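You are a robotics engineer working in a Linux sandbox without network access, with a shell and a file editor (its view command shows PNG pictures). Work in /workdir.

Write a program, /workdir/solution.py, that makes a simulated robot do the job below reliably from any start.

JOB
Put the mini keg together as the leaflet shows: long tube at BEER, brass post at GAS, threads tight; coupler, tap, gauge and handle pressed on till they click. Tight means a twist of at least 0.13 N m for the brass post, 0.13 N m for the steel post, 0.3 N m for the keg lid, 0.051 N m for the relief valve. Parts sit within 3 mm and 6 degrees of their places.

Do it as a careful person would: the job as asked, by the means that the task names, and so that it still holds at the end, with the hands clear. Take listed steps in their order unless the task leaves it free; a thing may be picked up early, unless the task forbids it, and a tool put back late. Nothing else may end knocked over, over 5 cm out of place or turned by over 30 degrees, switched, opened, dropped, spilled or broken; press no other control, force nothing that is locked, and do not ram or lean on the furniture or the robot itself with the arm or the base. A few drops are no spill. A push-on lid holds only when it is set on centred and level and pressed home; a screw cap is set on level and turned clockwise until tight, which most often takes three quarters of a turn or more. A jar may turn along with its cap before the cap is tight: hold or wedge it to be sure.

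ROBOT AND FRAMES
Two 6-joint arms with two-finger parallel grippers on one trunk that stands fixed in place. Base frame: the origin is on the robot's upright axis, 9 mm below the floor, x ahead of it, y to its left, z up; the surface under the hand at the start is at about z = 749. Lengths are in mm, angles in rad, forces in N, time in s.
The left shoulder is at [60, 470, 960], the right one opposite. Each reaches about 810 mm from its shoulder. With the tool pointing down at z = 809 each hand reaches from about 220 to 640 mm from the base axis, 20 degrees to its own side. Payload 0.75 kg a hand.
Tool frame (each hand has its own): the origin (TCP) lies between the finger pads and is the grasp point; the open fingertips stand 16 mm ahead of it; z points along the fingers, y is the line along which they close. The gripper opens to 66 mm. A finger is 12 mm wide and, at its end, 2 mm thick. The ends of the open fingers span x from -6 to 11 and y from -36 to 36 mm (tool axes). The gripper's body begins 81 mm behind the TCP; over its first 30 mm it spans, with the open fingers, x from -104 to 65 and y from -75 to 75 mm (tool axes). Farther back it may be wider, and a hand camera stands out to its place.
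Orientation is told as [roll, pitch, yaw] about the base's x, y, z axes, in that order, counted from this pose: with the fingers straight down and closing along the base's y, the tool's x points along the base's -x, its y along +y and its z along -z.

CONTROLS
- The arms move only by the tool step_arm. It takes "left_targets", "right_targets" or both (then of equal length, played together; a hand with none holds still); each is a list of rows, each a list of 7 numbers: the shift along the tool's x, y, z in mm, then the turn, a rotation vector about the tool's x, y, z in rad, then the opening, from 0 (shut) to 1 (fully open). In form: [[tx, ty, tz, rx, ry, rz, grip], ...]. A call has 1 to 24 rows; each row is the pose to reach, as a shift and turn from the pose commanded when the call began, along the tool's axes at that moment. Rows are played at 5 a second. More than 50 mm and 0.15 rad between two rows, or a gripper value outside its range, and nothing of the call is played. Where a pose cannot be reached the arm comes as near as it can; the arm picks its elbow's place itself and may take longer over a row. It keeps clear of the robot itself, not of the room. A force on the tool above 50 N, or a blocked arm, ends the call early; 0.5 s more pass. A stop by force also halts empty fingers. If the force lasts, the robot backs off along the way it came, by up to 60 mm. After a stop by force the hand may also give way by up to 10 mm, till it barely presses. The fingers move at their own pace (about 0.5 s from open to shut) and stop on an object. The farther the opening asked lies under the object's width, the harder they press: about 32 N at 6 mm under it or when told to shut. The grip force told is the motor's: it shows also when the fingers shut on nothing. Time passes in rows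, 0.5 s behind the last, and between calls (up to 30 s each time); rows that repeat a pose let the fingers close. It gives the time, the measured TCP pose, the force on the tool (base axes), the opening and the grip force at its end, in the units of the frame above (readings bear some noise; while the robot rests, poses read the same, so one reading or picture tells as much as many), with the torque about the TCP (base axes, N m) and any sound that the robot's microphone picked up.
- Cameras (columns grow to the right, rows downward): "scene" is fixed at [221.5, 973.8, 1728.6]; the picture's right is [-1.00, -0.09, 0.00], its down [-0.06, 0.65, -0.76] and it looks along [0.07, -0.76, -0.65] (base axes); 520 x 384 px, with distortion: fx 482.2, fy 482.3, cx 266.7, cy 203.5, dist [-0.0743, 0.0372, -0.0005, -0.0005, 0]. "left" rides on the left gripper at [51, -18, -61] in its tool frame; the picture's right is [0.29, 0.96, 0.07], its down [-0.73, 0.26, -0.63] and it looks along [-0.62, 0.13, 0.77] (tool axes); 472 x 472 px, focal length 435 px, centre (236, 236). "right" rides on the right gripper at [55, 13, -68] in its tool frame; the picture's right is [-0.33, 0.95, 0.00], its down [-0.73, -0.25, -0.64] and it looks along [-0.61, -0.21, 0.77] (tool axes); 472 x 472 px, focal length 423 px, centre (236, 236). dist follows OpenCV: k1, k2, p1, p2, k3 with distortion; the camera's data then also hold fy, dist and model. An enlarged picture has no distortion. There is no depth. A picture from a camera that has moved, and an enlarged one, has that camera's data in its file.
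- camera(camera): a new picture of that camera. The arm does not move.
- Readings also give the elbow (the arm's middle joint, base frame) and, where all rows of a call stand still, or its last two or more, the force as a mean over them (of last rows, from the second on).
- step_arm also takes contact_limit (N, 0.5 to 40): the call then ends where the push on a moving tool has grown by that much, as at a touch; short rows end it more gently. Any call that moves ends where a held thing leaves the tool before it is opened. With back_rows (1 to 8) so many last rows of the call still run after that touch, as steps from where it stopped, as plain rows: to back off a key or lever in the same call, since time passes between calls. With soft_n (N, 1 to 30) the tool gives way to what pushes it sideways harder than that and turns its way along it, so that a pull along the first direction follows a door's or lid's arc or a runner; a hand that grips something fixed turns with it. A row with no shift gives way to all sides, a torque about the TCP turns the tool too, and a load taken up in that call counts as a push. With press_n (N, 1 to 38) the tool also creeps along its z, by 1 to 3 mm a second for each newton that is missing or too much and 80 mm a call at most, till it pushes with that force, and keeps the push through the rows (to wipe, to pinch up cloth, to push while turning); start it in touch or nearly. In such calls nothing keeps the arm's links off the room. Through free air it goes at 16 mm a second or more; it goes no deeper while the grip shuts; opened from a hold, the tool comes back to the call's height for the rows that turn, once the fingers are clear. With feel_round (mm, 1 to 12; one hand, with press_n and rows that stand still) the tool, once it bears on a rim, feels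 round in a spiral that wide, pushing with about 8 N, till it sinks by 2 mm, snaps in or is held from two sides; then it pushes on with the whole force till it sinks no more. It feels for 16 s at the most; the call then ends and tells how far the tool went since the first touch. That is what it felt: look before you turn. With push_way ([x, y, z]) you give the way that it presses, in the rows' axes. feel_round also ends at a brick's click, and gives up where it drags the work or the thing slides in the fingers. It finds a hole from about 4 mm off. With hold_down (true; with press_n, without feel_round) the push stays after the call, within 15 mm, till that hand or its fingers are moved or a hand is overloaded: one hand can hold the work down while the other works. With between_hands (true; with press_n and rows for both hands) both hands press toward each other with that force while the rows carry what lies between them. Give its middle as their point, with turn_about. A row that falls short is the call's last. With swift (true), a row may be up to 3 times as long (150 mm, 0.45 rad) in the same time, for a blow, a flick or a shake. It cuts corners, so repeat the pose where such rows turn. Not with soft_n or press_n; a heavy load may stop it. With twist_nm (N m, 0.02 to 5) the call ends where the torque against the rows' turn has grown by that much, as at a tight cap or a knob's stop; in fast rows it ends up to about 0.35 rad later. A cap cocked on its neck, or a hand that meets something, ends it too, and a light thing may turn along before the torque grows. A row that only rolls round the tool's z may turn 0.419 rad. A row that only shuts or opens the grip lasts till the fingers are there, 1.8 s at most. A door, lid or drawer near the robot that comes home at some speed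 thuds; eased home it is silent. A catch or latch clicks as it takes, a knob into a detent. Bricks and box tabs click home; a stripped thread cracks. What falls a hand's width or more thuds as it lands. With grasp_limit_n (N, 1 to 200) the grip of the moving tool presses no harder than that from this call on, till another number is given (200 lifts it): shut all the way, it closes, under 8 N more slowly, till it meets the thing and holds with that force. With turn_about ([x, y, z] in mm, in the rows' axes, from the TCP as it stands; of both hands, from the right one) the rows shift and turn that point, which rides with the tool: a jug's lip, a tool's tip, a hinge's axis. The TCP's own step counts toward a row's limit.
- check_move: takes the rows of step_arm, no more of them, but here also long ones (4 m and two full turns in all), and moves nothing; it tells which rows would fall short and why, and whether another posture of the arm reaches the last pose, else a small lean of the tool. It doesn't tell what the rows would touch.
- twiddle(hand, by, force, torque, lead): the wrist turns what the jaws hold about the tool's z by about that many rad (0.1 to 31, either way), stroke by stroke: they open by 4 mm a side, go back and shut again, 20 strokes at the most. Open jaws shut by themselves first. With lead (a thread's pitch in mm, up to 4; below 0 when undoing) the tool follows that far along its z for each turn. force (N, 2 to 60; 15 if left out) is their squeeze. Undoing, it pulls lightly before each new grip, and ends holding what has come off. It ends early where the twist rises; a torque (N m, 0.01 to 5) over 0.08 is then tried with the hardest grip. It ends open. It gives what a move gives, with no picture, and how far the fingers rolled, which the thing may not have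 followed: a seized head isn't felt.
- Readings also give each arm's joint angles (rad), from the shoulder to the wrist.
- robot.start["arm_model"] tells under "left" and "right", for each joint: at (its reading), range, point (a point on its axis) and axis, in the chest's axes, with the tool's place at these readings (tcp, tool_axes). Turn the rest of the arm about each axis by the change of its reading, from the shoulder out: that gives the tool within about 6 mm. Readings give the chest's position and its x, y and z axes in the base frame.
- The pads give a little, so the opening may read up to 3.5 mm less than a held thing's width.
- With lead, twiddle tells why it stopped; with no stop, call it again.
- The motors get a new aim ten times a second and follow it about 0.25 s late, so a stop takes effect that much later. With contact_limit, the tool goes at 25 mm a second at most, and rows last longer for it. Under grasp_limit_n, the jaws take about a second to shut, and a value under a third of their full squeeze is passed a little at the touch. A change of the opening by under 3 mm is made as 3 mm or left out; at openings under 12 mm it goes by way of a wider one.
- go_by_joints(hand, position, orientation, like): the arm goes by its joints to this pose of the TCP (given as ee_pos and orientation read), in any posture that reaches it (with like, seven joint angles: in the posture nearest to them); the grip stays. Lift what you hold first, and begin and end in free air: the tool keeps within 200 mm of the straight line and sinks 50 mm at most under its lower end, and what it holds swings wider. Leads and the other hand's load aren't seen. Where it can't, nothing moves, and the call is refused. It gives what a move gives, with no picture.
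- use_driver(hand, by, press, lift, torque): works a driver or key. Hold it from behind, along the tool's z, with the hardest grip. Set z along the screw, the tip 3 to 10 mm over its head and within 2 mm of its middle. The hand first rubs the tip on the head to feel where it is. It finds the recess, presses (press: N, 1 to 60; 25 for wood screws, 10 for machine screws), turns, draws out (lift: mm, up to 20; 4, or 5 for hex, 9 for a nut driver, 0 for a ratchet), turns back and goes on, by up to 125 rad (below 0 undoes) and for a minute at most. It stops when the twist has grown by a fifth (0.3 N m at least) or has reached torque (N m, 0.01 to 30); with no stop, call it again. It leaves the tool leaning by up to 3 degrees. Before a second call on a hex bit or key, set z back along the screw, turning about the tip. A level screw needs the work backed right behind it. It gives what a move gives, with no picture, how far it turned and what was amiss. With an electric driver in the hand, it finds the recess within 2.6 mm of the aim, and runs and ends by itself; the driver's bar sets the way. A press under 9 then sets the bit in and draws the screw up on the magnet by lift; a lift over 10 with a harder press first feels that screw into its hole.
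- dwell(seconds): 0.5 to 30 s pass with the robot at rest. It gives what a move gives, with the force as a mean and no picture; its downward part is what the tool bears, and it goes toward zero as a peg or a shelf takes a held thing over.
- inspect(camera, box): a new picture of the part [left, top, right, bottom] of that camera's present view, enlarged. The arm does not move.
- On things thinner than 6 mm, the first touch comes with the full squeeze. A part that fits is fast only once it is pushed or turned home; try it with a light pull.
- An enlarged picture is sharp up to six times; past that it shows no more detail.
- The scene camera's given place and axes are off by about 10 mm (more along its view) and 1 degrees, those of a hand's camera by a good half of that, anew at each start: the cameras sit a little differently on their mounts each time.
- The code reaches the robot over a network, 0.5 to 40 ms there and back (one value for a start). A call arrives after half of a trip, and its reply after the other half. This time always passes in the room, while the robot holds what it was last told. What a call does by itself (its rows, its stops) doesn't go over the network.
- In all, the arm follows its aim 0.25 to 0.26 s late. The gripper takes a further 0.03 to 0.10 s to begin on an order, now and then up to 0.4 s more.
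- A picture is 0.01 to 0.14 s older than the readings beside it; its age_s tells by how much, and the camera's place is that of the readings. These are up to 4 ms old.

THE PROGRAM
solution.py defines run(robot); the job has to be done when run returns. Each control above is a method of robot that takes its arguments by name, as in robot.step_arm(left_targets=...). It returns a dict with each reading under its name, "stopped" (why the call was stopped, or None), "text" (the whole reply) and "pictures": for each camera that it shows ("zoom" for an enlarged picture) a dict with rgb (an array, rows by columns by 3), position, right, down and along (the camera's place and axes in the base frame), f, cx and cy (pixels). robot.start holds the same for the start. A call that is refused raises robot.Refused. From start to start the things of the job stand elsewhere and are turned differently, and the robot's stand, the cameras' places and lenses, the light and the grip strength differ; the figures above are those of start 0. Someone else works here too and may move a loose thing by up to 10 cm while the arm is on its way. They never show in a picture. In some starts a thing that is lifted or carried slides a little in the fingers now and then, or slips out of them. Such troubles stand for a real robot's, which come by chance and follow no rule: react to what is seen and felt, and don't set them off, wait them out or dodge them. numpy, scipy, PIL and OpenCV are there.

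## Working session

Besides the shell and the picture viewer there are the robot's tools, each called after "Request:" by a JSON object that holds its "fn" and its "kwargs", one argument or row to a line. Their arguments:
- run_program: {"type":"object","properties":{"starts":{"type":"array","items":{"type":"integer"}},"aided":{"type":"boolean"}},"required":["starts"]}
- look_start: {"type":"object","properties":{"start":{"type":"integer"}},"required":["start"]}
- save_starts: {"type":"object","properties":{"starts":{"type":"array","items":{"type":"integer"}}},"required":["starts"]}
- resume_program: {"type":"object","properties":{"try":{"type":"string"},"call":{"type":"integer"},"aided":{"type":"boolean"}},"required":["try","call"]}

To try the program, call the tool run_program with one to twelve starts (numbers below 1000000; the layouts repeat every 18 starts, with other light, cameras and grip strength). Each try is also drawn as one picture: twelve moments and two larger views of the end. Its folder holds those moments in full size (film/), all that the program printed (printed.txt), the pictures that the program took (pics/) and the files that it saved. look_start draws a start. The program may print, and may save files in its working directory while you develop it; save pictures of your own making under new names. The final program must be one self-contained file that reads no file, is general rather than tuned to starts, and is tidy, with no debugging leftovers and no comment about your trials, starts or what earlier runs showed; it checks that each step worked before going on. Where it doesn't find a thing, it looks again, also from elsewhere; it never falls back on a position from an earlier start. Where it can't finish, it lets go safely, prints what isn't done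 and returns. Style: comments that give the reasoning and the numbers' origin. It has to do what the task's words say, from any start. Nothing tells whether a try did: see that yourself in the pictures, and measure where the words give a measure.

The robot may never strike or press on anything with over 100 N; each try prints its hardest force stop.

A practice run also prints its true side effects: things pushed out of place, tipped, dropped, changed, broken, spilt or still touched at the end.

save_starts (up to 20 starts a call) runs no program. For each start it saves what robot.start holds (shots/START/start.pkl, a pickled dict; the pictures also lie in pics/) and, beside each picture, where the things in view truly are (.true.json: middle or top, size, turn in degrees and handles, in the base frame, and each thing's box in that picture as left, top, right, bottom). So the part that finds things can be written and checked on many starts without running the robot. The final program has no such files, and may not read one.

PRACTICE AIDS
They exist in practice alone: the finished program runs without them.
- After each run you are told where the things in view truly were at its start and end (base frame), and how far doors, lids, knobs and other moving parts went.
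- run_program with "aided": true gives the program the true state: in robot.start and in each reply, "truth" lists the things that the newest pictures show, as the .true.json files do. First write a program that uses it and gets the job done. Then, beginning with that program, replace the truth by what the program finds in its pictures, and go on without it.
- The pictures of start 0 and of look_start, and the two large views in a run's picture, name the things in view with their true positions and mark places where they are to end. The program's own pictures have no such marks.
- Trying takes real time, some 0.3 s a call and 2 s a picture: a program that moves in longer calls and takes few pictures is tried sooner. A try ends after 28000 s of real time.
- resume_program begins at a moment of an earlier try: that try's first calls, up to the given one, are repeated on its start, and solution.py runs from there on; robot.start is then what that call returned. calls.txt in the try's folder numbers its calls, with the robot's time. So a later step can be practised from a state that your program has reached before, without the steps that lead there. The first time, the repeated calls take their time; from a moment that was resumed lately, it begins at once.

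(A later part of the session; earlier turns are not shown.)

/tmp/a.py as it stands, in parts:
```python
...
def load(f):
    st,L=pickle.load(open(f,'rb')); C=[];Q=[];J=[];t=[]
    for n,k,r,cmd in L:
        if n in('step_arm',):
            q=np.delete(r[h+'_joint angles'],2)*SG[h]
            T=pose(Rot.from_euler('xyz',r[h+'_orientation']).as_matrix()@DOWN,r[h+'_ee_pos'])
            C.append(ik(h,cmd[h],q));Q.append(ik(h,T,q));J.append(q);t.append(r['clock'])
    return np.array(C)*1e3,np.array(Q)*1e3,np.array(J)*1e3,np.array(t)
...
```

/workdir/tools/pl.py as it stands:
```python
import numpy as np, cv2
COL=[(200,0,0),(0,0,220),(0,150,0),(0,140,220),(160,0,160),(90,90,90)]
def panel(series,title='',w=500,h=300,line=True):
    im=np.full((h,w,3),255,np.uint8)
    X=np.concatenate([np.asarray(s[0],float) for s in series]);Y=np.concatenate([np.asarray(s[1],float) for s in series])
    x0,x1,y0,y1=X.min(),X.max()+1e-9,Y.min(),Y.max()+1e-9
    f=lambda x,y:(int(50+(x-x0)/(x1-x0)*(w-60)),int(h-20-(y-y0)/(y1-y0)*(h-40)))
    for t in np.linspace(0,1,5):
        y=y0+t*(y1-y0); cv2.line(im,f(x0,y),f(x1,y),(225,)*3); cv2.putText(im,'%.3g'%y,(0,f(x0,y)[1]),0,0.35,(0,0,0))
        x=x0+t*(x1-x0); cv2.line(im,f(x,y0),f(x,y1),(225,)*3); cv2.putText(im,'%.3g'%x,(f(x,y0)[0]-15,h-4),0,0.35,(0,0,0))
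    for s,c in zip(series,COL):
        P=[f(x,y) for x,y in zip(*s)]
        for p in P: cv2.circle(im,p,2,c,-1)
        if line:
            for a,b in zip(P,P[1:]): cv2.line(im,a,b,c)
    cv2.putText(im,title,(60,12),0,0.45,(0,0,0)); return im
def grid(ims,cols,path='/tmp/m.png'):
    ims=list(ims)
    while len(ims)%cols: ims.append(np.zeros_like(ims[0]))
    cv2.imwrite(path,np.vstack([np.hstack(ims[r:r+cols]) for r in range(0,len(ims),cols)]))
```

```bash
cd /workdir && cat src/00_head.py src/10_geometry.py src/20_solids.py src/30_picture.py
```

```text
"""Assemble the mini keg."""
import cv2
import numpy as np
from scipy.spatial.transform import Rotation
# ---------------------------------------------------------------------------
# Rigid-body helpers. A pose is a 4x4 matrix; lengths are mm, angles rad.
# ---------------------------------------------------------------------------
EX, EY, EZ = np.eye(3)
DOWN = np.diag([-1.0, 1.0, -1.0])  # the tool's axes at orientation [0, 0, 0]


def norm(v):
    return np.linalg.norm(v, axis=-1)


def unit(v):
    v = np.asarray(v, float)
    return v / np.maximum(norm(v), 1e-12)[..., None]


def wrap(angle):
    return (angle + np.pi) % (2 * np.pi) - np.pi


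def heading(v):
    return np.arctan2(v[1], v[0])


def rot(vector):
    return cv2.Rodrigues(np.array(vector, float))[0]


def rotvec(R):
    return Rotation.from_matrix(R[:3, :3]).as_rotvec()


def rx(angle):
    return rot(EX * angle)


def ry(angle):
    return rot(EY * angle)


def rz(angle):
    return rot(EZ * angle)


def angle_between(a, b):
    return np.arctan2(norm(np.cross(a, b)), np.dot(a, b))


def swing(a, b):
    """The smallest rotation that takes direction a to direction b."""
    return rot(unit(np.cross(a, b)) * angle_between(a, b))


def pose(R=np.eye(3), p=(0, 0, 0)):
    T = np.eye(4)
    T[:3, :3], T[:3, 3] = R, p
    return T


def at(x, y, z):
    return pose(p=(x, y, z))


def inv(T):
    return pose(T[:3, :3].T, -T[:3, :3].T @ T[:3, 3])


def apply(T, points):
    return np.asarray(points, float) @ T[:3, :3].T + T[:3, 3]


def shifted(T, shift):
    return pose(T[:3, :3], T[:3, 3] + shift)


def nudged(T, step):
    """T shifted by step[:3] and turned about its own origin by step[3:]."""
    return pose(rot(step[3:]) @ T[:3, :3], T[:3, 3] + step[:3])


def difference(A, B):
    """The step for which nudged(B, step) is A."""
    return np.r_[A[:3, 3] - B[:3, 3], rotvec(A[:3, :3] @ B[:3, :3].T)]


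def turned_about(T, R, point):
    return pose(R @ T[:3, :3], point + R @ (T[:3, 3] - point))
# ---------------------------------------------------------------------------
# Shapes. Every part is a few bodies of revolution, so its outline in a picture
# can be computed for any pose and laid over what the camera really sees.
# ---------------------------------------------------------------------------
class Solid:
    """A body of revolution about the z axis of its frame.

    The profile runs from the bottom round the outside to the top. Each row is
    (radius, height, how clearly that rim shows from 0 to 1, colour of the
    surface from there to the next row). With sides it is a prism, and the
    radii are those of its flats.
    """

    def __init__(self, rows, frame=np.eye(4), sides=0):
        self.rows, self.frame, self.sides = rows, frame, sides
        self.r, self.z, self.rim = np.array([row[:3] for row in rows], float).T
        self.colours = [row[3] for row in rows]
        self.normals = unit(np.c_[np.diff(self.z), -np.diff(self.r)])

    def placed(self, T, scale=1.0):
        rows = [(r * scale, z * scale, rim, colour) for r, z, rim, colour in self.rows]
        return Solid(rows, T @ pose(self.frame[:3, :3], self.frame[:3, 3] * scale), self.sides)

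    def outline(self, eye, gap):
        """Rows of point, tangent, outward normal and weight, about gap apart."""
        eye = apply(inv(self.frame), eye)
        pieces = []

        def add(angle, r, z, tangent, normal, weight):
            out = np.c_[np.cos(angle), np.sin(angle), 0 * angle]
            points = out * np.reshape(r, (-1, 1)) + EZ * np.reshape(z, (-1, 1))
            pieces.append(np.c_[points, tangent + 0 * out, out * normal[0] + EZ * normal[1], weight + 0 * angle])

        sector = 2 * np.pi / max(self.sides, 1)
        for i in np.flatnonzero(self.r):
            count = int(np.clip(2 * np.pi * self.r[i] / gap, 12, 120))
            angle = (np.arange(count) + 0.5) * 2 * np.pi / count
            facing = np.round(angle / sector) * sector if self.sides else angle
            faces = self.normals[max(i - 1, 0):i + 1]
            toward = (np.outer(faces[:, 0], eye[0] * np.cos(facing) + eye[1] * np.sin(facing) - self.r[i])
                      + faces[:, 1:] * (eye[2] - self.z[i])) > 0
            # Even a faint rim shows where the surface turns away from the eye there.
            weight = np.maximum(self.rim[i] * toward.any(0), 0.7 * (toward[0] != toward[-1]))
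            angle, facing = angle[weight > 0], facing[weight > 0]
            add(angle, self.r[i] / np.cos(angle - facing), self.z[i], np.c_[-np.sin(facing), np.cos(facing), 0 * angle],
                unit(faces.sum(0)), weight[weight > 0])
        for i, (nr, nz) in enumerate(self.normals):
            count = min(int(np.hypot(self.r[i + 1] - self.r[i], self.z[i + 1] - self.z[i]) / gap + 0.4), 40)
            if nr < 0.05 or count == 0:
                continue
            t = (np.arange(count) + 0.5) / count
            r, z = self.r[i] + t * (self.r[i + 1] - self.r[i]), self.z[i] + t * (self.z[i + 1] - self.z[i])
            for k in range(self.sides):
                add((k + 0.5) * sector + 0 * t, r / np.cos(sector / 2), z, EZ, (nr, nz), 1.0)
            # A smooth side shows where the line of sight grazes it.
            graze = (r + nz * (z - eye[2]) / nr) / max(norm(eye[:2]), 1e-6)
            seen = np.abs(graze) < 1
            for side in () if self.sides else (-1, 1):
                angle = heading(eye) + side * np.arccos(graze[seen])
                add(angle, r[seen], z[seen], np.c_[-nz * np.cos(angle), -nz * np.sin(angle), nr + 0 * angle], (nr, nz), 1.0)
        rows = np.vstack(pieces + [np.zeros((0, 10))])
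        R = self.frame[:3, :3]
        return np.c_[apply(self.frame, rows[:, :3]), rows[:, 3:6] @ R.T, rows[:, 6:9] @ R.T, rows[:, 9]]

    def surface(self, gap):
        """Points spread over the surface, their normals and their colours."""
        points, normals, colours = [], [], []
        for i, (nr, nz) in enumerate(self.normals):
            (r0, r1), (z0, z1) = self.r[i:i + 2], self.z[i:i + 2]
            count = int(np.pi * (r0 + r1) * np.hypot(r1 - r0, z1 - z0) / gap ** 2 + 0.5)
            t = (np.arange(count) + 0.5) / max(count, 1)
            if abs(r1 - r0) > 0.1:
                t = (np.sqrt(r0 ** 2 + t * (r1 ** 2 - r0 ** 2)) - r0) / (r1 - r0)
            angle = 2.39996 * np.arange(count)  # the golden angle spreads them evenly
            out = np.c_[np.cos(angle), np.sin(angle), 0 * angle]
            points.append(out * (r0 + t * (r1 - r0))[:, None] + EZ * (z0 + t * (z1 - z0))[:, None])
            normals.append(out * nr + EZ * nz)
            colours += [self.colours[i]] * count
        return apply(self.frame, np.vstack(points)), np.vstack(normals) @ self.frame[:3, :3].T, np.array(colours, str)

    def hides(self, points, eye):
        """Which points' lines of sight cross one of the profile's cones."""
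        back = inv(self.frame)
        p = apply(back, points)
        d = apply(back, eye) - p
        flat = np.maximum((d[:, :2] ** 2).sum(1), 1e-9)
        near = (p[:, 0] * d[:, 1] - p[:, 1] * d[:, 0]) ** 2 / flat < self.r.max() ** 2
        p, d = p[near], d[near]
        rise = np.where(np.abs(np.diff(self.z)) < 1e-3, 1e-3, np.diff(self.z))[:, None]
        u0, u1 = (p[:, 2] - self.z[:-1, None]) / rise, d[:, 2] / rise
        r0, r1 = self.r[:-1, None] + u0 * np.diff(self.r)[:, None], u1 * np.diff(self.r)[:, None]
        a = flat[near] - r1 ** 2
        b = (p[:, :2] * d[:, :2]).sum(1) - r0 * r1
        square = b ** 2 - a * ((p[:, :2] ** 2).sum(1) - r0 ** 2)
        hidden = np.zeros(len(points), bool)
        for sign in (-1, 1):
            t = (-b + sign * np.sqrt(np.maximum(square, 0))) / np.where(a == 0, 1e-12, a)
            u = u0 + t * u1
            hidden[near] |= ((square > 0) & (t > 0) & (t < 1) & (u >= 0) & (u <= 1)).any(0)
        return hidden


class Block:
    """A convex body with eight corners: four round one end, then the same four round the other."""

    FACES = np.array([[0, 1, 2, 3], [4, 5, 6, 7]] + [[i, (i + 1) % 4, (i + 1) % 4 + 4, i + 4] for i in range(4)])

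    def __init__(self, corners):
        self.corners = np.array(corners, float)
        faces = self.corners[self.FACES]
        self.middles = faces.mean(1)
        normals = unit(np.cross(faces[:, 2] - faces[:, 0], faces[:, 3] - faces[:, 1]))
        self.normals = normals * np.sign((normals * (self.middles - self.corners.mean(0))).sum(1))[:, None]

    def outline(self, eye, gap):
        """The silhouette, without the second end, where the real body goes on."""
        toward = (self.normals * (eye - self.middles)).sum(1) > 0
        pieces = []
        for i in range(4):
            for j, face in (((i + 1) % 4, 0), (i + 4, 2 + (i - 1) % 4)):
                if toward[2 + i] != toward[face]:
                    edge = self.corners[j] - self.corners[i]
                    count = int(norm(edge) / gap) + 1
                    points = self.corners[i] + np.outer((np.arange(count) + 0.5) / count, edge)
                    pieces.append(np.c_[points, np.tile(np.r_[unit(edge), 0, 0, 0, 1], (count, 1))])
        return np.vstack(pieces)

    def hides(self, points, eye):
        return np.zeros(len(points), bool)


def placed(shape, T, scale=1.0):
    return [solid.placed(T, scale) for solid in shape]


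def unhidden(points, eye, solids):
    seen = np.ones(len(points), bool)
    for solid in solids:
        seen[seen] = ~solid.hides(points[seen], eye)
    return seen
# ---------------------------------------------------------------------------
# Pictures, and fitting a shape's outline to their edges.
# ---------------------------------------------------------------------------
UNSEEN = 0.25  # the score of an outline point that cannot be seen


class Picture:
    """A hand camera's picture, with the camera's pose as well as it is known."""

    def __init__(self, data, camera):
        self.rgb, self.camera = data["rgb"], camera
        self.f = data["f"]
        self.centre = np.array([data["cx"], data["cy"]]) - 0.5  # counted from the first pixel's middle
        self.size = np.array(self.rgb.shape[1::-1])
        self.free = np.ones(self.rgb.shape[:2], np.uint8)  # 0 where a finger covers the view
        # Colour differences count double: mirror-like parts differ little from the wood in brightness.
        mix = np.float32([[0.33, 0.33, 0.33], [1, -1, 0], [0.5, 0.5, -1]])
        smooth = cv2.GaussianBlur(cv2.transform(self.rgb.astype(np.float32), mix), (0, 0), 1.0)
        self.slopes = [cv2.Sobel(smooth, cv2.CV_32F, *order, scale=0.125) for order in ((1, 0), (0, 1))]
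        self.cache = {}

    @property
    def eye(self):
        return self.camera[:3, 3]

    def project(self, points):
        local = apply(inv(self.camera), points)
        return local[..., :2] / np.maximum(local[..., 2:], 1.0) * self.f + self.centre

    def ray(self, pixels):
        flat = (np.asarray(pixels, float) - self.centre) / self.f
        return flat @ self.camera[:3, :2].T + self.camera[:3, 2]

    def on_level(self, pixels, z):
        ray = self.ray(pixels)
        return self.eye + ray * ((z - self.eye[2]) / np.minimum(ray[..., 2:], -0.02))

    def mm_per_pixel(self, point):
        return max((point - self.eye) @ self.camera[:3, 2], 20.0) / self.f

    def shows(self, pixels, margin=3):
        inside = ((pixels > margin) & (pixels < self.size - 1 - margin)).all(-1)
        index = np.clip(np.round(pixels), 0, self.size - 1).astype(int)
        return inside & (self.free[index[..., 1], index[..., 0]] > 0)

    def outline(self, shape, T, others=(), gap_px=5.0):
        """The visible outline of the shape at T: points, pixels, pixel normals, weights."""
        eye = apply(inv(T), self.eye)
        rows = np.vstack([solid.outline(eye, gap_px * self.mm_per_pixel(T[:3, 3])) for solid in shape])
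        rows = rows[self.shows(self.project(apply(T, rows[:, :3])))]
        lifted = rows[:, :3] + 0.12 * rows[:, 6:9]  # off the surface, so that it does not hide its own edge
        rows = rows[unhidden(lifted, eye, shape) & unhidden(apply(T, lifted), self.eye, others)]
        points = apply(T, rows[:, :3])
        pixels = self.project(points)
        along = (self.project(apply(T, rows[:, :3] + 0.05 * rows[:, 3:6])) - pixels) / 0.05
        shortened = np.minimum(norm(along) * norm(points - self.eye) / self.f, 1)  # edges seen end-on count less
        return points, pixels, unit(along)[:, ::-1] * [1, -1], rows[:, 9] * shortened

    def nearest_edges(self, pixels, normals, reach):
        """For each pixel, the offset along its normal to the likeliest edge, and that edge's clarity."""
        half = int(2.5 * reach) + 2
        steps = np.arange(-half, half + 1)
        grid = (pixels[:, None] + steps[:, None] * normals[:, None]).astype(np.float32)
        gx, gy = (cv2.remap(slope, grid, None, cv2.INTER_LINEAR) for slope in self.slopes)
        nx, ny = normals[:, 0, None, None], normals[:, 1, None, None]
        across, along = norm(gx * nx + gy * ny), norm(gx * ny - gy * nx)
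        left, mid, right = across[:, :-2], across[:, 1:-1], across[:, 2:]
        strength = np.maximum(mid - 1.5 * along[:, 1:-1], 0) * (mid >= left) * (mid > right) * self.shows(grid[:, 1:-1])
        clarity = strength ** 2 / (strength ** 2 + 2.0 ** 2)  # grain gives slopes of about 1 level a pixel
        best = np.argmax(clarity * strength ** 0.3 * np.exp(-0.5 * (steps[1:-1] / reach) ** 2), 1)
        pick = np.arange(len(pixels)), best
        bend = np.minimum(left[pick] - 2 * mid[pick] + right[pick], -1e-6)
        return steps[1:-1][best] + np.clip(0.5 * (left[pick] - right[pick]) / bend, -0.5, 0.5), clarity[pick]

    def edge_maps(self, cell):
        """Edge clarity for eight directions on a grid of that many pixels; unseen places are indifferent."""
        if cell not in self.cache:
            gx, gy = self.slopes
            xx, xy, yy = ((a * b).sum(2) for a, b in ((gx, gx), (gx, gy), (gy, gy)))
            maps = []
            for angle in np.arange(8) * np.pi / 8:
                c, s = float(np.cos(angle)), float(np.sin(angle))
                across = np.maximum(c * c * xx + 2 * c * s * xy + s * s * yy, 0)
                strength = np.maximum(np.sqrt(across) - 2 * np.sqrt(np.abs(xx + yy - across)), 0)
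                clarity = cv2.dilate(strength ** 2 / (strength ** 2 + 3.0 ** 2), np.ones((cell | 1, cell | 1), np.uint8))
                clarity[self.free == 0] = UNSEEN
                maps.append(self.coarse(clarity, cell))
            self.cache[cell] = np.array(maps)
        return self.cache[cell]

    def coarse(self, image, cell):
        columns, rows = self.size // cell
        return cv2.resize(image[:rows * cell, :columns * cell], (columns, rows), interpolation=cv2.INTER_AREA)

    def pull(self, points, normals):
        """How fast each point's pixel moves along its normal when the point moves."""
        local = apply(inv(self.camera), points)
        rate = np.c_[normals, -(normals * local[:, :2]).sum(1) / local[:, 2]] * (self.f / local[:, 2:])
        return rate @ self.camera[:3, :3].T


class Fit:
    """A fitted pose, the share of its outline that lies on edges, and what the pictures tell of it."""

    def __init__(self, T, score=0.0, count=0, information=np.zeros((6, 6))):
        self.T, self.score, self.count, self.information = T, score, count, information


def spread(shift, turn, axes=np.eye(3)):
    """Information matrix of a pose known to these deviations along and about the axes."""
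    both = np.kron(np.eye(2), axes)
    return both @ np.diag(np.r_[np.ones(3) * shift, np.ones(3) * turn] ** -2.0) @ both.T


def fit_outline(pictures, shape, T, prior, others=(), reaches=(5, 3, 2, 1.3, 1, 1), expected=None):
    """Move the shape till its outline lies on the pictures' edges.

    The search narrows over the rounds (reaches, in pixels). The prior holds the
    pose near the expected one in the directions that the pictures leave open.
    """
    expected = T if expected is None else expected
    result = Fit(T)
    for reach in reaches:
        rates, offsets, weights, total = [], [], [], 0.0
        for picture in pictures:
            points, pixels, normals, weight = picture.outline(shape(picture) if callable(shape) else shape, T, others)
            if len(points):
                offset, clarity = picture.nearest_edges(pixels, normals, reach)
                pull = picture.pull(points, normals)
                rates.append(np.c_[pull, np.cross(points - T[:3, 3], pull)])
                offsets.append(offset)
                weights.append(weight * clarity)
                total += weight.sum()
        if total < 5:
            return Fit(T)
        rates, offsets, weights = np.vstack(rates), np.concatenate(offsets), np.concatenate(weights)
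        step, away = np.zeros(6), difference(T, expected)
        for width in (1.5 * reach, 0.8 * reach, 0.5 * reach):
            w = weights / (1 + ((offsets - rates @ step) / width) ** 2) ** 2
            information = rates.T @ (rates * w[:, None]) / reach ** 2
            step = np.linalg.solve(information + prior, rates.T @ (w * offsets) / reach ** 2 - prior @ away)
        T = nudged(T, step)
        score = weights @ np.exp(-0.5 * (offsets - rates @ step) ** 2) / total
        result = Fit(T, score, total, information)
    return result


def slid_sum(maps, layers, cells, weights, reach, outside):
    """The weighted mean of the maps under the given cells, for every shift up to reach."""
    padded = np.pad(maps, ((0, 0), (2 * reach + 1,) * 2, (2 * reach + 1,) * 2), constant_values=outside)
    windows = np.lib.stride_tricks.sliding_window_view(padded, (2 * reach + 1,) * 2, axis=(1, 2))
    cells = np.clip(cells + reach + 1, 0, np.array(windows.shape[2:0:-1]) - 1)
    return np.tensordot((weights / weights.sum()).astype(np.float32), windows[layers, cells[:, 1], cells[:, 0]], 1)


def slide(picture, shape, T, reach_mm, others=(), cell=3, keep=1):
    """Slide the outline over the picture. Gives the best scores with their shifts in pixels."""
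    _, pixels, normals, weights = picture.outline(shape, T, others, gap_px=2.0 * cell)
    if len(pixels) < 8:
        return []
    reach = int(min(reach_mm / picture.mm_per_pixel(T[:3, 3]) / cell + 1, 45))
    layers = np.round(np.arctan2(normals[:, 1], normals[:, 0]) * 8 / np.pi).astype(int) % 8
    scores = slid_sum(picture.edge_maps(cell), layers, ((pixels + 0.5) // cell).astype(int), weights, reach, UNSEEN)
    rows, columns = np.nonzero(scores == cv2.dilate(scores, np.ones((5, 5), np.uint8)))
    order = np.argsort(-scores[rows, columns])[:keep]
    return [(scores[rows[i], columns[i]], cell * np.array([columns[i] - reach, rows[i] - reach])) for i in order]


def locate(pictures, shape, T, reach_mm, prior, others=()):
    """Fit a shape that may lie up to reach_mm from T. The first picture is the one that is searched."""
    first, best = pictures[0], Fit(T)
    cell = int(np.clip(reach_mm / first.mm_per_pixel(T[:3, 3]) / 10, 3, 6))
    for _, shift in slide(first, shape(first) if callable(shape) else shape, T, reach_mm, others, cell, keep=2):
        start = shifted(T, first.camera[:3, :2] @ shift * first.mm_per_pixel(T[:3, 3]))
        for reaches in ((4, 3, 2, 1.3, 1, 1), (12, 9, 6, 4, 3, 2, 1.3, 1, 1)):
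            best = max(best, fit_outline(pictures, shape, start, prior, others, reaches, T), key=lambda fit: fit.score)
    return best
```

```bash
cd /workdir && cat exp/lib0.py tools/dev.py tools/fitkeg.py tools/fitparts.py
```

```text
import numpy as np, cv2, pickle, time
from scipy.spatial.transform import Rotation as Rot
DOWN=np.diag([-1.,1,-1])
def rx(a): return Rot.from_rotvec([a,0,0]).as_matrix()
def ry(a): c,s=np.cos(a),np.sin(a); return np.array([[c,0,s],[0,1,0],[-s,0,c]])
def rz(a): c,s=np.cos(a),np.sin(a); return np.array([[c,-s,0],[s,c,0],[0,0,1.]])
def pose(R,p):
    T=np.eye(4); T[:3,:3]=R; T[:3,3]=p; return T
def inv(T): return pose(T[:3,:3].T,-T[:3,:3].T@T[:3,3])
def unit(v): v=np.asarray(v,float); return v/np.linalg.norm(v)
def rotvec(R): return Rot.from_matrix(R).as_rotvec()
def rot(v): return Rot.from_rotvec(v).as_matrix()
def wrap(a): return (a+np.pi)%(2*np.pi)-np.pi
SH={'left':np.array([60,470,960.]),'right':np.array([60,-470,960.])}
SG={'left':np.array([-1,1,1,-1,1,-1.]),'right':np.ones(6)}
L1,OFF,L2,L3=305.85,0.19595,300.,199.7
LO=np.array([-3.05,-1.81,0.25,-3.05,-1.83,-3.05]); HI=np.array([3.05,1.22,3.1,3.05,2.19,3.05])
def fk(side,q):
    A=rz(q[0]); e=SH[side]+A@ry(q[1]+OFF)[:,2]*L1
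    B=A@ry(q[1]+q[2]); w=e+B[:,2]*L2
    R=B@rz(q[3])@ry(q[4])@rz(q[5])
    return pose(R,w+R[:,2]*L3)
def ik(side,T,near=None,limits=True):
    w=T[:3,3]-T[:3,2]*L3-SH[side]
    q0=np.arctan2(w[1],w[0]); d=np.linalg.norm(w)
    c=(d*d-L1*L1-L2*L2)/(2*L1*L2)
    if c>0.999: return None
    b=np.arccos(c); a=np.arctan2(np.hypot(w[0],w[1]),w[2])-np.arctan2(L2*np.sin(b),L1+L2*c)
    q1=a-OFF; q2=b+OFF
    M=(rz(q0)@ry(q1+q2)).T@T[:3,:3]
    out=[]
    for s in (1,-1):
        q=np.array([q0,q1,q2,np.arctan2(s*M[1,2],s*M[0,2]),s*np.arccos(np.clip(M[2,2],-1,1)),np.arctan2(s*M[2,1],-s*M[2,0])])
        if not limits or (np.all(q>=LO) and np.all(q<=HI)): out.append(q)
    if not out: return None
    return min(out,key=lambda q:abs(q[3]) if near is None else np.abs(q-near).sum())
LOG=[]
class Bot:
    def __init__(s,robot):
        s.r=robot; s.last=robot.start; s.cmd={h:s.T(h) for h in SH}; s.grip={h:min(1,s.last[h+'_grip_width']/66) for h in SH}
        for h in SH:
            if s.last[h+'_grasp_force']>3: s.grip[h]=0
        s.truth=robot.start.get('truth'); s.X={}
    def T(s,h):
        return pose(Rot.from_euler('xyz',s.last[h+'_orientation']).as_matrix()@DOWN,s.last[h+'_ee_pos'])
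    def q(s,h): return np.delete(s.last[h+'_joint angles'],2)*SG[h]
    def F(s,h): return np.array(s.last[h+'_contact_force'])
    def call(s,name,**k):
        r=getattr(s.r,name)(**k)
        if 'clock' in r: s.last=r
        if 'truth' in r: s.truth=r['truth']
        LOG.append((name,k,r,{h:s.cmd[h].copy() for h in SH}))
        known=('stopped','text','clock','truth','pictures','taken')
        ex={a:b for a,b in r.items() if a not in known and not a.startswith(('left_','right_','chest')) and 'joints allow' not in a}
        if r['stopped'] or (ex and name!='inspect'): print('   #%d'%len(LOG),name,r['stopped'],ex)
        return r
    def go(s,h,T,q=None):
        k={}
        if q is None: q=ik(h,T)
        if q is not None: k['like']=np.insert(q*SG[h],2,0).tolist()
        s.cmd[h]=T.copy()
        return s.call('go_by_joints',hand=h,position=T[:3,3].tolist(),orientation=Rot.from_matrix(T[:3,:3]@DOWN).as_euler('xyz').tolist(),**k)
    def play(s,h,Ts,grip=None,**k):
        if grip is not None: s.grip[h]=grip
        for i in range(0,len(Ts),24):
            I=inv(s.cmd[h]); rows=[]
            for T in Ts[i:i+24]:
                D=I@T; rows.append([*D[:3,3].tolist(),*rotvec(D[:3,:3]).tolist(),float(s.grip[h])])
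            s.cmd[h]=Ts[i:i+24][-1].copy()
            r=s.call('step_arm',**{h+'_targets':rows},**k)
            if r['stopped']: break
        return r
    def line(s,h,T,step=25,hold=0,astep=0.12,**k):
        A=s.cmd[h]; d=T[:3,3]-A[:3,3]; w=rotvec(T[:3,:3]@A[:3,:3].T)
        n=int(max(1,np.ceil(np.linalg.norm(d)/step),np.ceil(np.linalg.norm(w)/astep)))
        return s.play(h,[pose(rot(w*t)@A[:3,:3],A[:3,3]+d*t) for t in np.arange(1,n+1)/n]+[T]*hold,**k)
    def shift(s,h,d,**k):
        T=s.cmd[h].copy(); T[:3,3]+=d; return s.line(h,T,**k)
    def cam(s,h,box=None):
        if box is None: p=s.call('camera',camera=h)['pictures'][h]
        else: p=s.call('inspect',camera=h,box=[int(b) for b in box])['pictures']['zoom']
        if h in SH and h not in s.X: s.X[h]=inv(s.T(h))@campose(p)
        return p
    def thing(s,name): return [t for t in s.truth if t['name']==name]
def campose(p):
    R=np.array([p['right'],p['down'],p['along']]).T
    u,_,v=np.linalg.svd(R); return pose(u@v,p['position'])
def run(robot):
    b=Bot(robot)
    for h in SH:
        if h in robot.start['pictures']: b.X[h]=inv(b.T(h))@campose(robot.start['pictures'][h])
    np.set_printoptions(precision=3,suppress=True,linewidth=200)
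    try: main(b)
    finally: pickle.dump((robot.start,LOG),open('log.pkl','wb'))
import glob,pickle,sys,time,json,os
for _f in sorted(glob.glob('/workdir/src/*.py')): exec(compile(open(_f).read(),_f,'exec'))
exec(open('/workdir/tools/pl.py').read())
np.set_printoptions(precision=3,suppress=True,linewidth=200)
def campose(p):
    R=np.array([p['right'],p['down'],p['along']]).T
    u,_,v=np.linalg.svd(R); return pose(u@v,p['position'])
def readT(r,h): return pose(Rotation.from_euler('xyz',r[h+'_orientation']).as_matrix()@DOWN,r[h+'_ee_pos'])
def rundir(n,s=None): return sorted(glob.glob('/workdir/runs/%03d_start%s'%(n,'*' if s is None else s)))[0]
def draw(pic,items,text='',size=None,flip=True):
    k=2; im=cv2.resize(pic.rgb[...,::-1],None,fx=k,fy=k,interpolation=cv2.INTER_CUBIC)
    for it,c in zip(items,[(0,255,0),(255,0,255),(255,255,0),(0,128,255)]*9):
        for u in pic.outline(*it)[1]: cv2.circle(im,(int(((u[0]+.5)*k-.5)*8),int(((u[1]+.5)*k-.5)*8)),12,c,-1,cv2.LINE_AA,3)
    if flip: im=im[::-1,::-1]
    im=cv2.resize(im,(size or 472,)*2,interpolation=cv2.INTER_AREA)
    for i,t in enumerate(text.split('\n')): cv2.putText(im,t,(3,14+15*i),0,.45,(0,255,255))
    return im
exec(open('/workdir/tools/dev.py').read()); exec(open('/workdir/tools/fitshape.py').read())
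M,K,Y='metal','black','yellow'
N='ring fl flh nip niph hole d neck neckh necki R Rf H hf rs neckt'.split()
x0=np.array([17.5,12.86,2.2,6.96,11.3,4.2,62.64,22.8,16.8,19.6,90.04,91.65,160.5,21,9.8,21.9]); sig=np.ones(len(x0))*2; sig[[11,12]]=0.03; sig[[7,15]]=0.02
def make(x,p=None):
    ring,fl,flh,nip,niph,hole,d,neck,neckh,necki,R,Rf,H,hf,rs,neckt=x; b=neckh-H
    port=lambda c:[(ring,0,1,c),(fl,0,0.4,M),(fl,flh-.5,0,M),(fl-.5,flh,0.4,M),(nip,flh,0,M),(nip,niph-.9,0,M),(nip-.9,niph,0.3,M),(hole,niph,1,K),(hole,0,0,K)]
    body=[(0,b,0,K),(Rf-1.5,b,0,K),(Rf,b+1.5,0,K),(Rf,b+hf-1,0,K),(R,b+hf,0.5,M)]+[(R-rs+rs*np.cos(a),-rs+rs*np.sin(a),0,M) for a in np.linspace(0,np.pi/2,6)]+[(neck,0,0,M),(neck,neckh-.9,0,M),(neckt,neckh,0.4,M),(necki,neckh,1,K),(necki,0,0,K)]
    return placed([Solid(body),Solid(port(Y),at(-d,0,0)),Solid(port(K),at(d,0,0))],np.eye(4),p.scale if p else 1)
Xs=pickle.load(open('/tmp/X.pkl','rb')); obs=[]
FING=np.array([[-2.1,0,16],[7.9,0,16],[7.9,1.6,16],[-2,1.6,16],[-16.2,3.7,-25],[18,3.7,-25],[18,19.5,-25],[-16,19.5,-25]])
for si,(s,sc,c,yaw,zt) in enumerate(((0,1,[440,-117],-115,749),(7,1.1173,[319,37],-175,735))):
    st,L=pickle.load(open(rundir(7,s)+'/log.pkl','rb')); T=pose(rz(np.radians(yaw)),c+[zt+143.6*sc])
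    for i,(n,k,r,_) in enumerate(L):
        if n=='inspect' and L[i-1][0]=='dwell':
            h=k['camera']; X=Xs[si*2+(h=='right')]; Tt=readT(L[i-1][2],h); p=Picture(r['pictures']['zoom'],Tt@X); p.scale=sc
            for sg in(1,-1):
                hull=cv2.convexHull(p.project(apply(Tt,(FING+[0,33,0])*[1,sg,1])).astype(np.int32)); cv2.fillConvexPoly(p.free,hull,0); cv2.polylines(p.free,[hull],True,0,7)
            o=dict(pics=[p],expected=T,prior=spread(20,.07),s=s,h=h,tool=Tt,X=X,r=L[i-1][2],cmd=_[h]); o['T']=locate([p],make(x0,p),T,30,o['prior']).T; p.cache={}; obs.append(o)
x=x0; extra=[]
for n,h,az,el,z in pickle.load(open(rundir(8)+"/views.pkl","rb")):
    if n in("port","neck"):
        p=Picture(z,campose(z)); p.scale=1; T=pose(rz(np.radians(-115)),[440,-117,893]); o=dict(pics=[p],expected=T,prior=spread(20,.07)); o["T"]=locate([p],make(x0,p),T,15,o["prior"]).T; extra.append(o)
s2=sig.copy(); s2[[7,15]]=1; s2[[6,10,11,12,13]]=0; x,sd=fitshape(make,x,s2,extra,5,(3,2,1.5,1),0.2); print(x,sd); s2=sig*0; s2[[6,10,11,12,13,14]]=sig[[6,10,11,12,13,14]]
x,sd=fitshape(make,x,s2,obs,2,(1,1),0.5)
print(dict(zip(N,x.round(2).tolist())),sd)
pickle.dump([{k:v for k,v in o.items() if k!='pics'} for o in obs],open('/workdir/exp/kegobs.pkl','wb'))
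obs.sort(key=lambda o:o['score'])
grid([draw(o['pics'][0],[(make(x,o['pics'][0]),o['T'])],'%.2f'%o['score'],480) for o in extra],3)
exec(open('/workdir/tools/dev.py').read()); exec(open('/workdir/tools/fitshape.py').read())
M,K,Y,G,B,R,W='metal','black','brass','grey','blue','red','wood'
def rod(a,b,r,rim=0.5): 
    a,b=np.array(a,float),np.array(b,float); l=norm(b-a); return Solid([(r,0,0,M),(r,l,rim,M),(0,l,0,M)],pose(swing(EZ,unit(b-a)),a))
def post(hh,r,o0,o1,rt,bore,top,zt):
    return [Solid([(bore,0,0,Y),(10.5,0,.7,Y),(10.5,hh,.7,Y),(r,hh,0,Y)],sides=6),Solid([(bore,8,0,K),(bore,0,1,Y),(r,0,0,Y),(r,hh,.3,Y),(r,o0,1,K),(r,o1,1,Y),(r,zt,0,Y),(rt,31.55,.3,Y),(top,31.55,.7,K),(top,27,0,K)])]
def body(bore,ch,r,zs,rt,zt,rs,gr):
    return Solid([(bore,15,0,K),(bore,0,1,G),(15.1,0,.7,G),(15.1,ch,.5,G),(r,ch,0,G),(r,gr,.3,G),(r,zs,.3,G),(rt,zt,.3,G),(rs,zt,.3,M),(rs,53,0,M),(rs-.6,53.64,.4,M),(0,53.64,0,M)])
def coupler(*a): return [body(*a[:8]),rod([0,-12,a[8]],[0,-28.64,a[8]],a[9])]
BODY=[9.3,12,13.1,41.5,9.5,44.6,3.7,19.2]
def tap(z,y1,y2,z2,r): return [body(*BODY),rod([0,-12,z],[0,-y1,z],r,0),rod([0,-y1,z],[0,-y2,z2],r)]
def gauge(r,h,rn,ch,bore):
    return [Solid([(bore,8,0,K),(bore,0,1,Y),(r,0,.7,Y),(r,h,.7,Y),(rn,h,0,Y),(rn,16,0,Y)]),Solid([(0,-8.57,0,K),(19.1-ch,-8.57,.4,K),(19.1,-8.57+ch,.4,K),(19.1,8.57,1,K),(0,8.57,0,K)],pose(rx(np.pi/2),[0,0,34.54]))]
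def handle(r,h,z1,z2,r2,r3,bore): return [Solid([(bore,8,0,K),(bore,0,1,M),(r,0,.7,M),(r,h,1,W),(11.5,z1,0,W),(r2,z2,.2,W),(r3,62.93,.2,W),(0,62.93,0,W)])]
def valve(r,z1,r2,z2,rp): return [Solid([(3.5,0,1,B),(8.95,0,.7,B),(8.95,8,.2,B),(r,8.5,0,B),(r,z1,.5,B),(r2,z2,.5,B),(rp,z2,.7,M),(rp,24.92,.4,M),(0,24.92,0,M)])]
def lid(r,h,rt,ht,rs): return [Solid([(23,0,0,M),(r,0,.5,M),(r,h,1,M),(rt,ht,1,M),(rs,ht,0,M),(rs,23.2,0,M),(rs-.7,23.95,.3,M),(0,23.95,0,M)])]
def seal(ri,c): return [Solid([(ri,c,0,R),(ri+c,0,0,R),(27.75-c,0,0,R),(27.75,c,0,R),(27.75,4.75-c,0,R),(27.75-c,4.75,.3,R),(ri+c,4.75,.3,R),(ri,4.75-c,0,R),(ri,c,0,R),(ri+c,0,0,R)])]
def poppet(z0,z1,z2,z3,r3,rp,rq): return [Solid([(0,z0,0,M),(5.2,z0,.7,M),(5.2,z1,1,R),(5.29,z2,.2,R),(r3,z3,0,R),(rp,z3,1,M),(rq,25.87,.4,M),(0,25.87,0,M)])]
def tube(r,t,rc,rb,d): return [Solid([(r,-60,0,M),(r,-t,0,M),(6.485,-t,.5,M),(6.485,0,1,M),(rc,0,.6,M),(rb,-d,.6,K),(rb,-9,0,K)])]
def lying(h,tilt,roll): return pose(ry(np.radians(tilt))@rz(np.radians(roll)),[0,0,h])
V=[(n,z) for n,h,az,el,z in pickle.load(open(rundir(8)+'/views.pkl','rb'))]
st,L=pickle.load(open(rundir(5)+'/log.pkl','rb'))
V+=list(zip(['beer tap','tap handle','lid seal','gas coupler','pressure gauge','','','keg lid','brass post','steel post','relief valve','poppet'],[r['pictures']['zoom'] for n,k,r,c in L if n=='inspect']))
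V+=[('poppet',V[32][1])]
TR={}
for t in st['truth']: TR.setdefault(t['name'],np.array(t['centre']))
TR['tubetop']=TR['long dip tube']+[0,0,71.6]
ims=[]
for names,mk,x0,rests,mid in [
 (['brass post','steel post'],post,[13.2,8.4,23,25,7,7.2,2.8,30],[lying(0,90,0)],[0,0,15.8]),
 (['gas coupler'],coupler,BODY+[32,4.2],[lying(0,93,20),lying(0,93,160)],[0,-6.7,26.8]),
 (['beer tap'],tap,[32,36,44,18,3.8],[lying(0,94,14),lying(0,94,166)],[0,-16,26.8]),
 (['pressure gauge'],gauge,[8,11.3,5.7,1.5,4],[lying(0,90,90)],[0,0,26.8]),
 (['tap handle'],handle,[7.9,11.3,54,60.5,10.5,7,4],[lying(0,86,0)],[0,0,31.5]),
 (['relief valve'],valve,[8.9,16,5,20,1.85],[lying(0,90,0)],[0,0,12.5]),
 (['keg lid'],lid,[27.5,15,25.8,17,3.8],None,[0,0,12]),
 (['lid seal'],seal,[23.3,.6],None,[0,0,2.4]),
 (['poppet'],poppet,[6,18.5,21,22,3.5,2.7,2],None,[0,0,13]),
 (['tubetop'],tube,[3.75,2,3.8,2.7,1.2],None,[0,0,0])]:
    obs=[]; sh=mk(*x0)
    for n,z in V:
        if n not in names: continue
        p=Picture(z,campose(z)); C=[]
        for Rr in (rests or [np.eye(4)]):
            for a in (np.arange(0,6.28,0.1) if rests else [0]):
                Rm=rz(a)@Rr[:3,:3]; T=pose(Rm,TR[n]-Rm@mid)
                for sc,shf in slide(p,sh,T,25,cell=6): C.append((sc,shifted(T,p.camera[:3,:2]@shf*p.mm_per_pixel(T[:3,3]))))
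        C.sort(key=lambda c:-c[0]); pr=spread(8,.05)
        if not C: continue
        f,T=max([(locate([p],sh,T,2,pr),T) for sc,T in C[:6]],key=lambda f:f[0].score); obs.append(dict(pics=[p],T=f.T,expected=T,prior=pr))
    x,sd=fitshape(lambda x,p:mk(*x),np.array(x0,float),np.ones(len(x0))*1.5,obs,6,(4,3,2,1.5,1),0.2,False)
    if mk is coupler: BODY=list(x[:8])
    print(names,x.round(2).tolist(),sd.round(2),np.round([o['score'] for o in obs],2))
    for o in sorted(obs,key=lambda o:-o['score'])[:2]:
        p=o['pics'][0]; im=draw(p,[(mk(*x),o['T'])],size=944,flip=False); u=p.outline(mk(*x),o['T'])[1]*2; c=(u.min(0)+u.max(0))/2; w=int(np.ptp(u,axis=0).max()*1.15)
        ims.append(cv2.resize(cv2.getRectSubPix(im,(w,w),tuple(c)),(310,310),interpolation=cv2.INTER_AREA)[::-1,::-1])
        if mk in(coupler,tap): print('   down in part frame',o['T'][2,:3])
grid(ims,5)
```

```bash
cd /workdir && cat tools/fitfingers.py tools/fitarm.py tools/mt.py; python3 -c "
import json;d=json.load(open('shots/0/pics/000_scene.true.json'));print(json.dumps(d)[:2500])"
```

```text
exec(open('/workdir/tools/dev.py').read()); exec(open('/workdir/tools/fitshape.py').read())
def make(x,p):
    x=np.array(x); x[11]=x[9]; x[3]=0; x[6]=x[0]; x[7]=x[5]; x[15]=x[13]; x[14]=x[8]+2
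    c=np.c_[np.reshape(x[:16],(8,2)),[16]*4+[-25]*4]
    return [Block((c+[0,p.width/2,0])*[1,s,1]) for s in(1,-1)]
x0=np.array([-2.1,0, 7.9,0, 7.9,1.6, -2,1.7, -16.2,3.7, 18,3.7, 16,19.5, -17,13.]); sig=np.array([2,0,2,0,2,1,0,0,4,1,4,0,4,4,0,0])
obs=[]
def mk(d,T,w):
    p=Picture(d,np.eye(4)); p.width=w; return p
def add(pics,X):
    E=inv(X); 
    # prior about the camera: rotation pivots at the camera centre
    S=np.eye(6); t=E[:3,3]; S[:3,3:]=np.array([[0,-t[2],t[1]],[t[2],0,-t[0]],[-t[1],t[0],0]])
    obs.append(dict(pics=pics,T=E,expected=E,prior=S.T@spread(4,.007)@S))
for s in (0,7):
    st,L=pickle.load(open(rundir(7,s)+'/log.pkl','rb'))
    for h in('left','right'):
        pics=[]
        for i,(n,k,r,c) in enumerate(L[:-2]):
            if n=='step_arm' and h+'_targets' in k and L[i+2][0]=='inspect' and L[i+1][0]=='inspect' and r[h+'_grip_width']>15:
                pics+=[mk(L[i+j][2]['pictures']['zoom'],None,r[h+'_grip_width']) for j in(1,2)]
        add(pics[2:]+pics[:2],inv(readT(st,h))@campose(st['pictures'][h]))
for s in range(1,18):
    st=pickle.load(open(f'/workdir/shots/{s}/start.pkl','rb'))
    for h in('left','right'):
        if s!=7: add([mk(st['pictures'][h],None,66)],inv(readT(st,h))@campose(st['pictures'][h]))
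x=x0
for sub,rs in ((obs[:4],(12,8,5,3,2,1)),(obs,(3,2,1,1,1))):
    for o in sub: o['T']=locate(o['pics'],lambda p:make(x,p),o['expected'],12,o['prior']).T
    x,sd=fitshape(make,x,sig,sub,len(rs),rs,0.02 if sub is not obs else 0.4)
    print(x.reshape(8,2).round(2).tolist(),sd)
D=np.array([difference(inv(o['T']),inv(o['expected'])) for o in obs]); print(D.mean(0),D.std(0)); print(D[:4]); print(np.round([o['score'] for o in obs],2))
grid([draw(p,[(make(x,p),o['T'])],size=390) for o in obs[:2] for p in o['pics'][:4]],4)
pickle.dump([inv(o['T']) for o in obs[:4]],open('/tmp/X.pkl','wb'))
exec(open('/workdir/exp/lib0.py').read()); ik0,fk0=ik,fk
exec(open('/workdir/tools/dev.py').read())
from scipy.optimize import least_squares
obs=pickle.load(open('/workdir/exp/kegobs.pkl','rb'))
def chain(h,q,e=np.zeros(12)):
    A=rot([e[0],e[1],0])@rz(q[0]); s=SH[h]; el=s+A@ry(q[1]+OFF)[:,2]*(L1+e[2])
    B=A@ry(q[1]+q[2]); w=el+B[:,2]*(L2+e[3]); C=B@rz(q[3]); R=C@ry(q[4])@rz(q[5]); t=w+R[:,2]*L3
    return pose(R,t),np.array([s,s,el,w,w,w]),np.array([EZ,A[:,1],A[:,1],B[:,2],C[:,1],R[:,2]])
def grav(h,q):
    T,P,A=chain(h,q); ms=[(0.8,P[1]+(P[2]-P[1])*.68,1),(1.2,P[2]+(P[3]-P[2])*.55,2),(0.9,apply(T,[-10,0,-110]),5)]
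    return np.array([sum(np.cross(c-P[j],[0,0,-9.81e-3*m])@A[j] for m,c,k in ms if k>=j) for j in range(6)])
ims=[]
for s in(0,7):
  for h in SH:
    O=[o for o in obs if o['s']==s and o['h']==h]
    Q=np.array([ik0(h,o['tool'],np.delete(o['r'][h+'_joint angles'],2)*SG[h],False) for o in O]); G=np.array([grav(h,q) for q in Q])
    Mv=np.sign(np.diff(Q,axis=0,prepend=Q[:1]))
    Z=[inv(o['tool'])@o['T'] for o in O]; K=O[0]['expected']
    def res(x):
        return np.array([difference(chain(h,q+x[:6]+x[6:12]*g+x[12:18]*m+x[34:40]*np.tanh(g/0.05)+x[40:46]*(q-Q.mean(0)),x[30:34])[0]@nudged(np.eye(4),x[18:24])@z,nudged(K,x[24:30])) for q,g,m,z in zip(Q,G,Mv,Z)])
    print('==',s,h,'raw',res(np.zeros(46)).mean(0),res(np.zeros(46)).std(0))
    for name,sg in (('offs',[.05]*6+[0]*6+[0]*6+[0]*6+[.3,.3,.3,0,0,.005]+[0]*4+[0]*12),('+flex',[.05]*6+[.05]*6+[0]*6+[0]*6+[.3,.3,.3,0,0,.005]+[0]*4+[0]*12),('+play',[.05]*6+[.05]*6+[.005]*6+[0]*6+[.3,.3,.3,0,0,.005]+[0]*4+[.01]*6+[0]*6),('all',[.05]*6+[.05]*6+[.005]*6+[2]*3+[.02]*3+[5,5,5,0,0,.005]+[.02,.02,3,3]+[.01]*6+[.02]*6)):
        sg=np.array(sg); f=least_squares(lambda y:np.r_[(res(y*sg)/[.5,.5,.5,.003,.003,.003]).ravel(),y],np.zeros(46),loss='soft_l1'); x=f.x*sg
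        print(name,res(x).std(0)*[1,1,1,1e3,1e3,1e3])
        if name in('+play','all'): print('  off',(x[:6]*1e3).round(1),'flex',(x[6:12]*1e3).round(1),'play',(x[12:18]*1e3).round(1),'gplay',(x[34:40]*1e3).round(1))
    print('  tool',x[18:24],'keg',x[24:27],'link',x[30:34],'gain',x[40:46])
#!/usr/bin/env python3
"""mt.py RUN cols size pattern-or-numbers... -> /tmp/m.png (turned upright)"""
import sys,glob,cv2,numpy as np,os
run=sorted(glob.glob('/workdir/runs/%s_*'%sys.argv[1].zfill(3)))[0]; cols=int(sys.argv[2]); sz=int(sys.argv[3])
fs=[]
allf=sorted(glob.glob(run+'/pics/*.png'),key=lambda f:int(os.path.basename(f).split('_')[0]))
for a in sys.argv[4:]:
    if a.startswith('last'): fs+=allf[-int(a[4:]):]
    elif '-' in a:
        lo,hi=map(int,a.split('-')); fs+=[f for f in allf if lo<=int(os.path.basename(f).split('_')[0])<=hi]
    elif a.isdigit(): fs+=[f for f in allf if int(os.path.basename(f).split('_')[0])==int(a)]
    else: fs+=[f for f in allf if a in os.path.basename(f)]
ims=[]
for f in fs:
    i=cv2.imread(f)
    if 'scene' not in f and i.shape[0]==i.shape[1]: i=i[::-1,::-1]
    i=cv2.resize(i,(sz,sz),interpolation=cv2.INTER_AREA); cv2.putText(i,os.path.basename(f)[:-4],(3,14),0,0.5,(0,255,255),1); ims.append(i)
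while len(ims)%cols: ims.append(np.zeros_like(ims[0]))
cv2.imwrite('/tmp/m.png',np.vstack([np.hstack(ims[r:r+cols]) for r in range(0,len(ims),cols)]))
print(len(fs))
{"time_s": 0.0, "things": [{"name": "mini keg", "centre": [440.0, -117.0, 830.0], "size": [183.0, 183.0, 161.0], "yaw": -115.0, "tilt": 0, "foot_top_z": [749.0, 910.0], "box": [184, 157, 248, 231]}, {"name": "short gas tube", "centre": [617.0, 46.0, 772.0], "size": [13.0, 13.0, 45.0], "yaw": -85.0, "tilt": 0, "foot_top_z": [749.0, 794.0], "box": [142, 232, 148, 246]}, {"name": "poppet", "centre": [507.0, 101.0, 785.0], "size": [11.0, 11.0, 26.0], "yaw": 74.0, "tilt": 0, "foot_top_z": [772.0, 798.0]}, {"name": "long dip tube", "centre": [471.0, 200.0, 825.0], "size": [13.0, 13.0, 143.0], "yaw": -150.0, "tilt": 0, "foot_top_z": [753.0, 896.0], "box": [177, 250, 187, 286]}, {"name": "poppet", "centre": [525.0, 52.0, 785.0], "size": [11.0, 11.0, 26.0], "yaw": 25.0, "tilt": 0, "foot_top_z": [772.0, 798.0], "box": [175, 236, 179, 243]}, {"name": "lid seal", "centre": [447.0, -370.0, 769.0], "size": [55.0, 55.0, 5.0], "yaw": -97.0, "tilt": 0, "foot_top_z": [766.0, 771.0]}, {"name": "brass post", "centre": [279.0, 132.0, 760.0], "size": [21.0, 24.0, 32.0], "yaw": -163.0, "tilt": 90, "foot_top_z": [749.0, 770.0], "box": [256, 270, 270, 280]}, {"name": "gas coupler", "centre": [519.0, -444.0, 761.0], "size": [31.0, 44.0, 54.0], "yaw": 103.0, "tilt": 93, "foot_top_z": [739.0, 783.0], "box": [203, 143, 215, 151]}, {"name": "steel post", "centre": [264.0, 30.0, 760.0], "size": [21.0, 24.0, 32.0], "yaw": 171.0, "tilt": 90, "foot_top_z": [749.0, 770.0], "box": [266, 242, 278, 251]}, {"name": "beer tap", "centre": [270.0, -129.0, 759.0], "size": [31.0, 63.0, 54.0], "yaw": 132.0, "tilt": 94, "foot_top_z": [735.0, 783.0], "box":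 [263, 197, 284, 216]}, {"name": "keg lid", "centre": [285.0, 212.0, 761.0], "size": [55.0, 55.0, 24.0], "yaw": 82.0, "tilt": 0, "foot_top_z": [749.0, 773.0], "box": [247, 289, 268, 310]}, {"name": "relief valve", "centre": [448.0, 286.0, 758.0], "size": [18.0, 18.0, 25.0], "yaw": -124.0, "tilt": 90, "foot_top_z": [749.0, 767.0], "box": [181, 314, 191, 325]}, {"name": "pressure gauge", "centre": [558.0, -328.0, 758.0], "size": [38.0, 17.0, 54.0], "yaw": 26.0, "tilt": 90, "foot_top_z": [749.0, 766.0], "box": [188, 158, 197, 167]}, {"name": "tap handle", "centre": [384.0, -333.0, 759.0], "size": [23.0, 23.0, 63.0], "yaw": 155.0, "tilt": 86, "foot_top_z": [742.0, 776.0]}, {"name": "tube rack", "centre": [499.0, 124.0, 764.0], "size": [201.0, 57.0, 29.0], "yaw": -70.0, "tilt": 0, "foot_top_z": [749.0, 778.0], "box": [166, 234, 198, 300]}, {"name": "dryin
```

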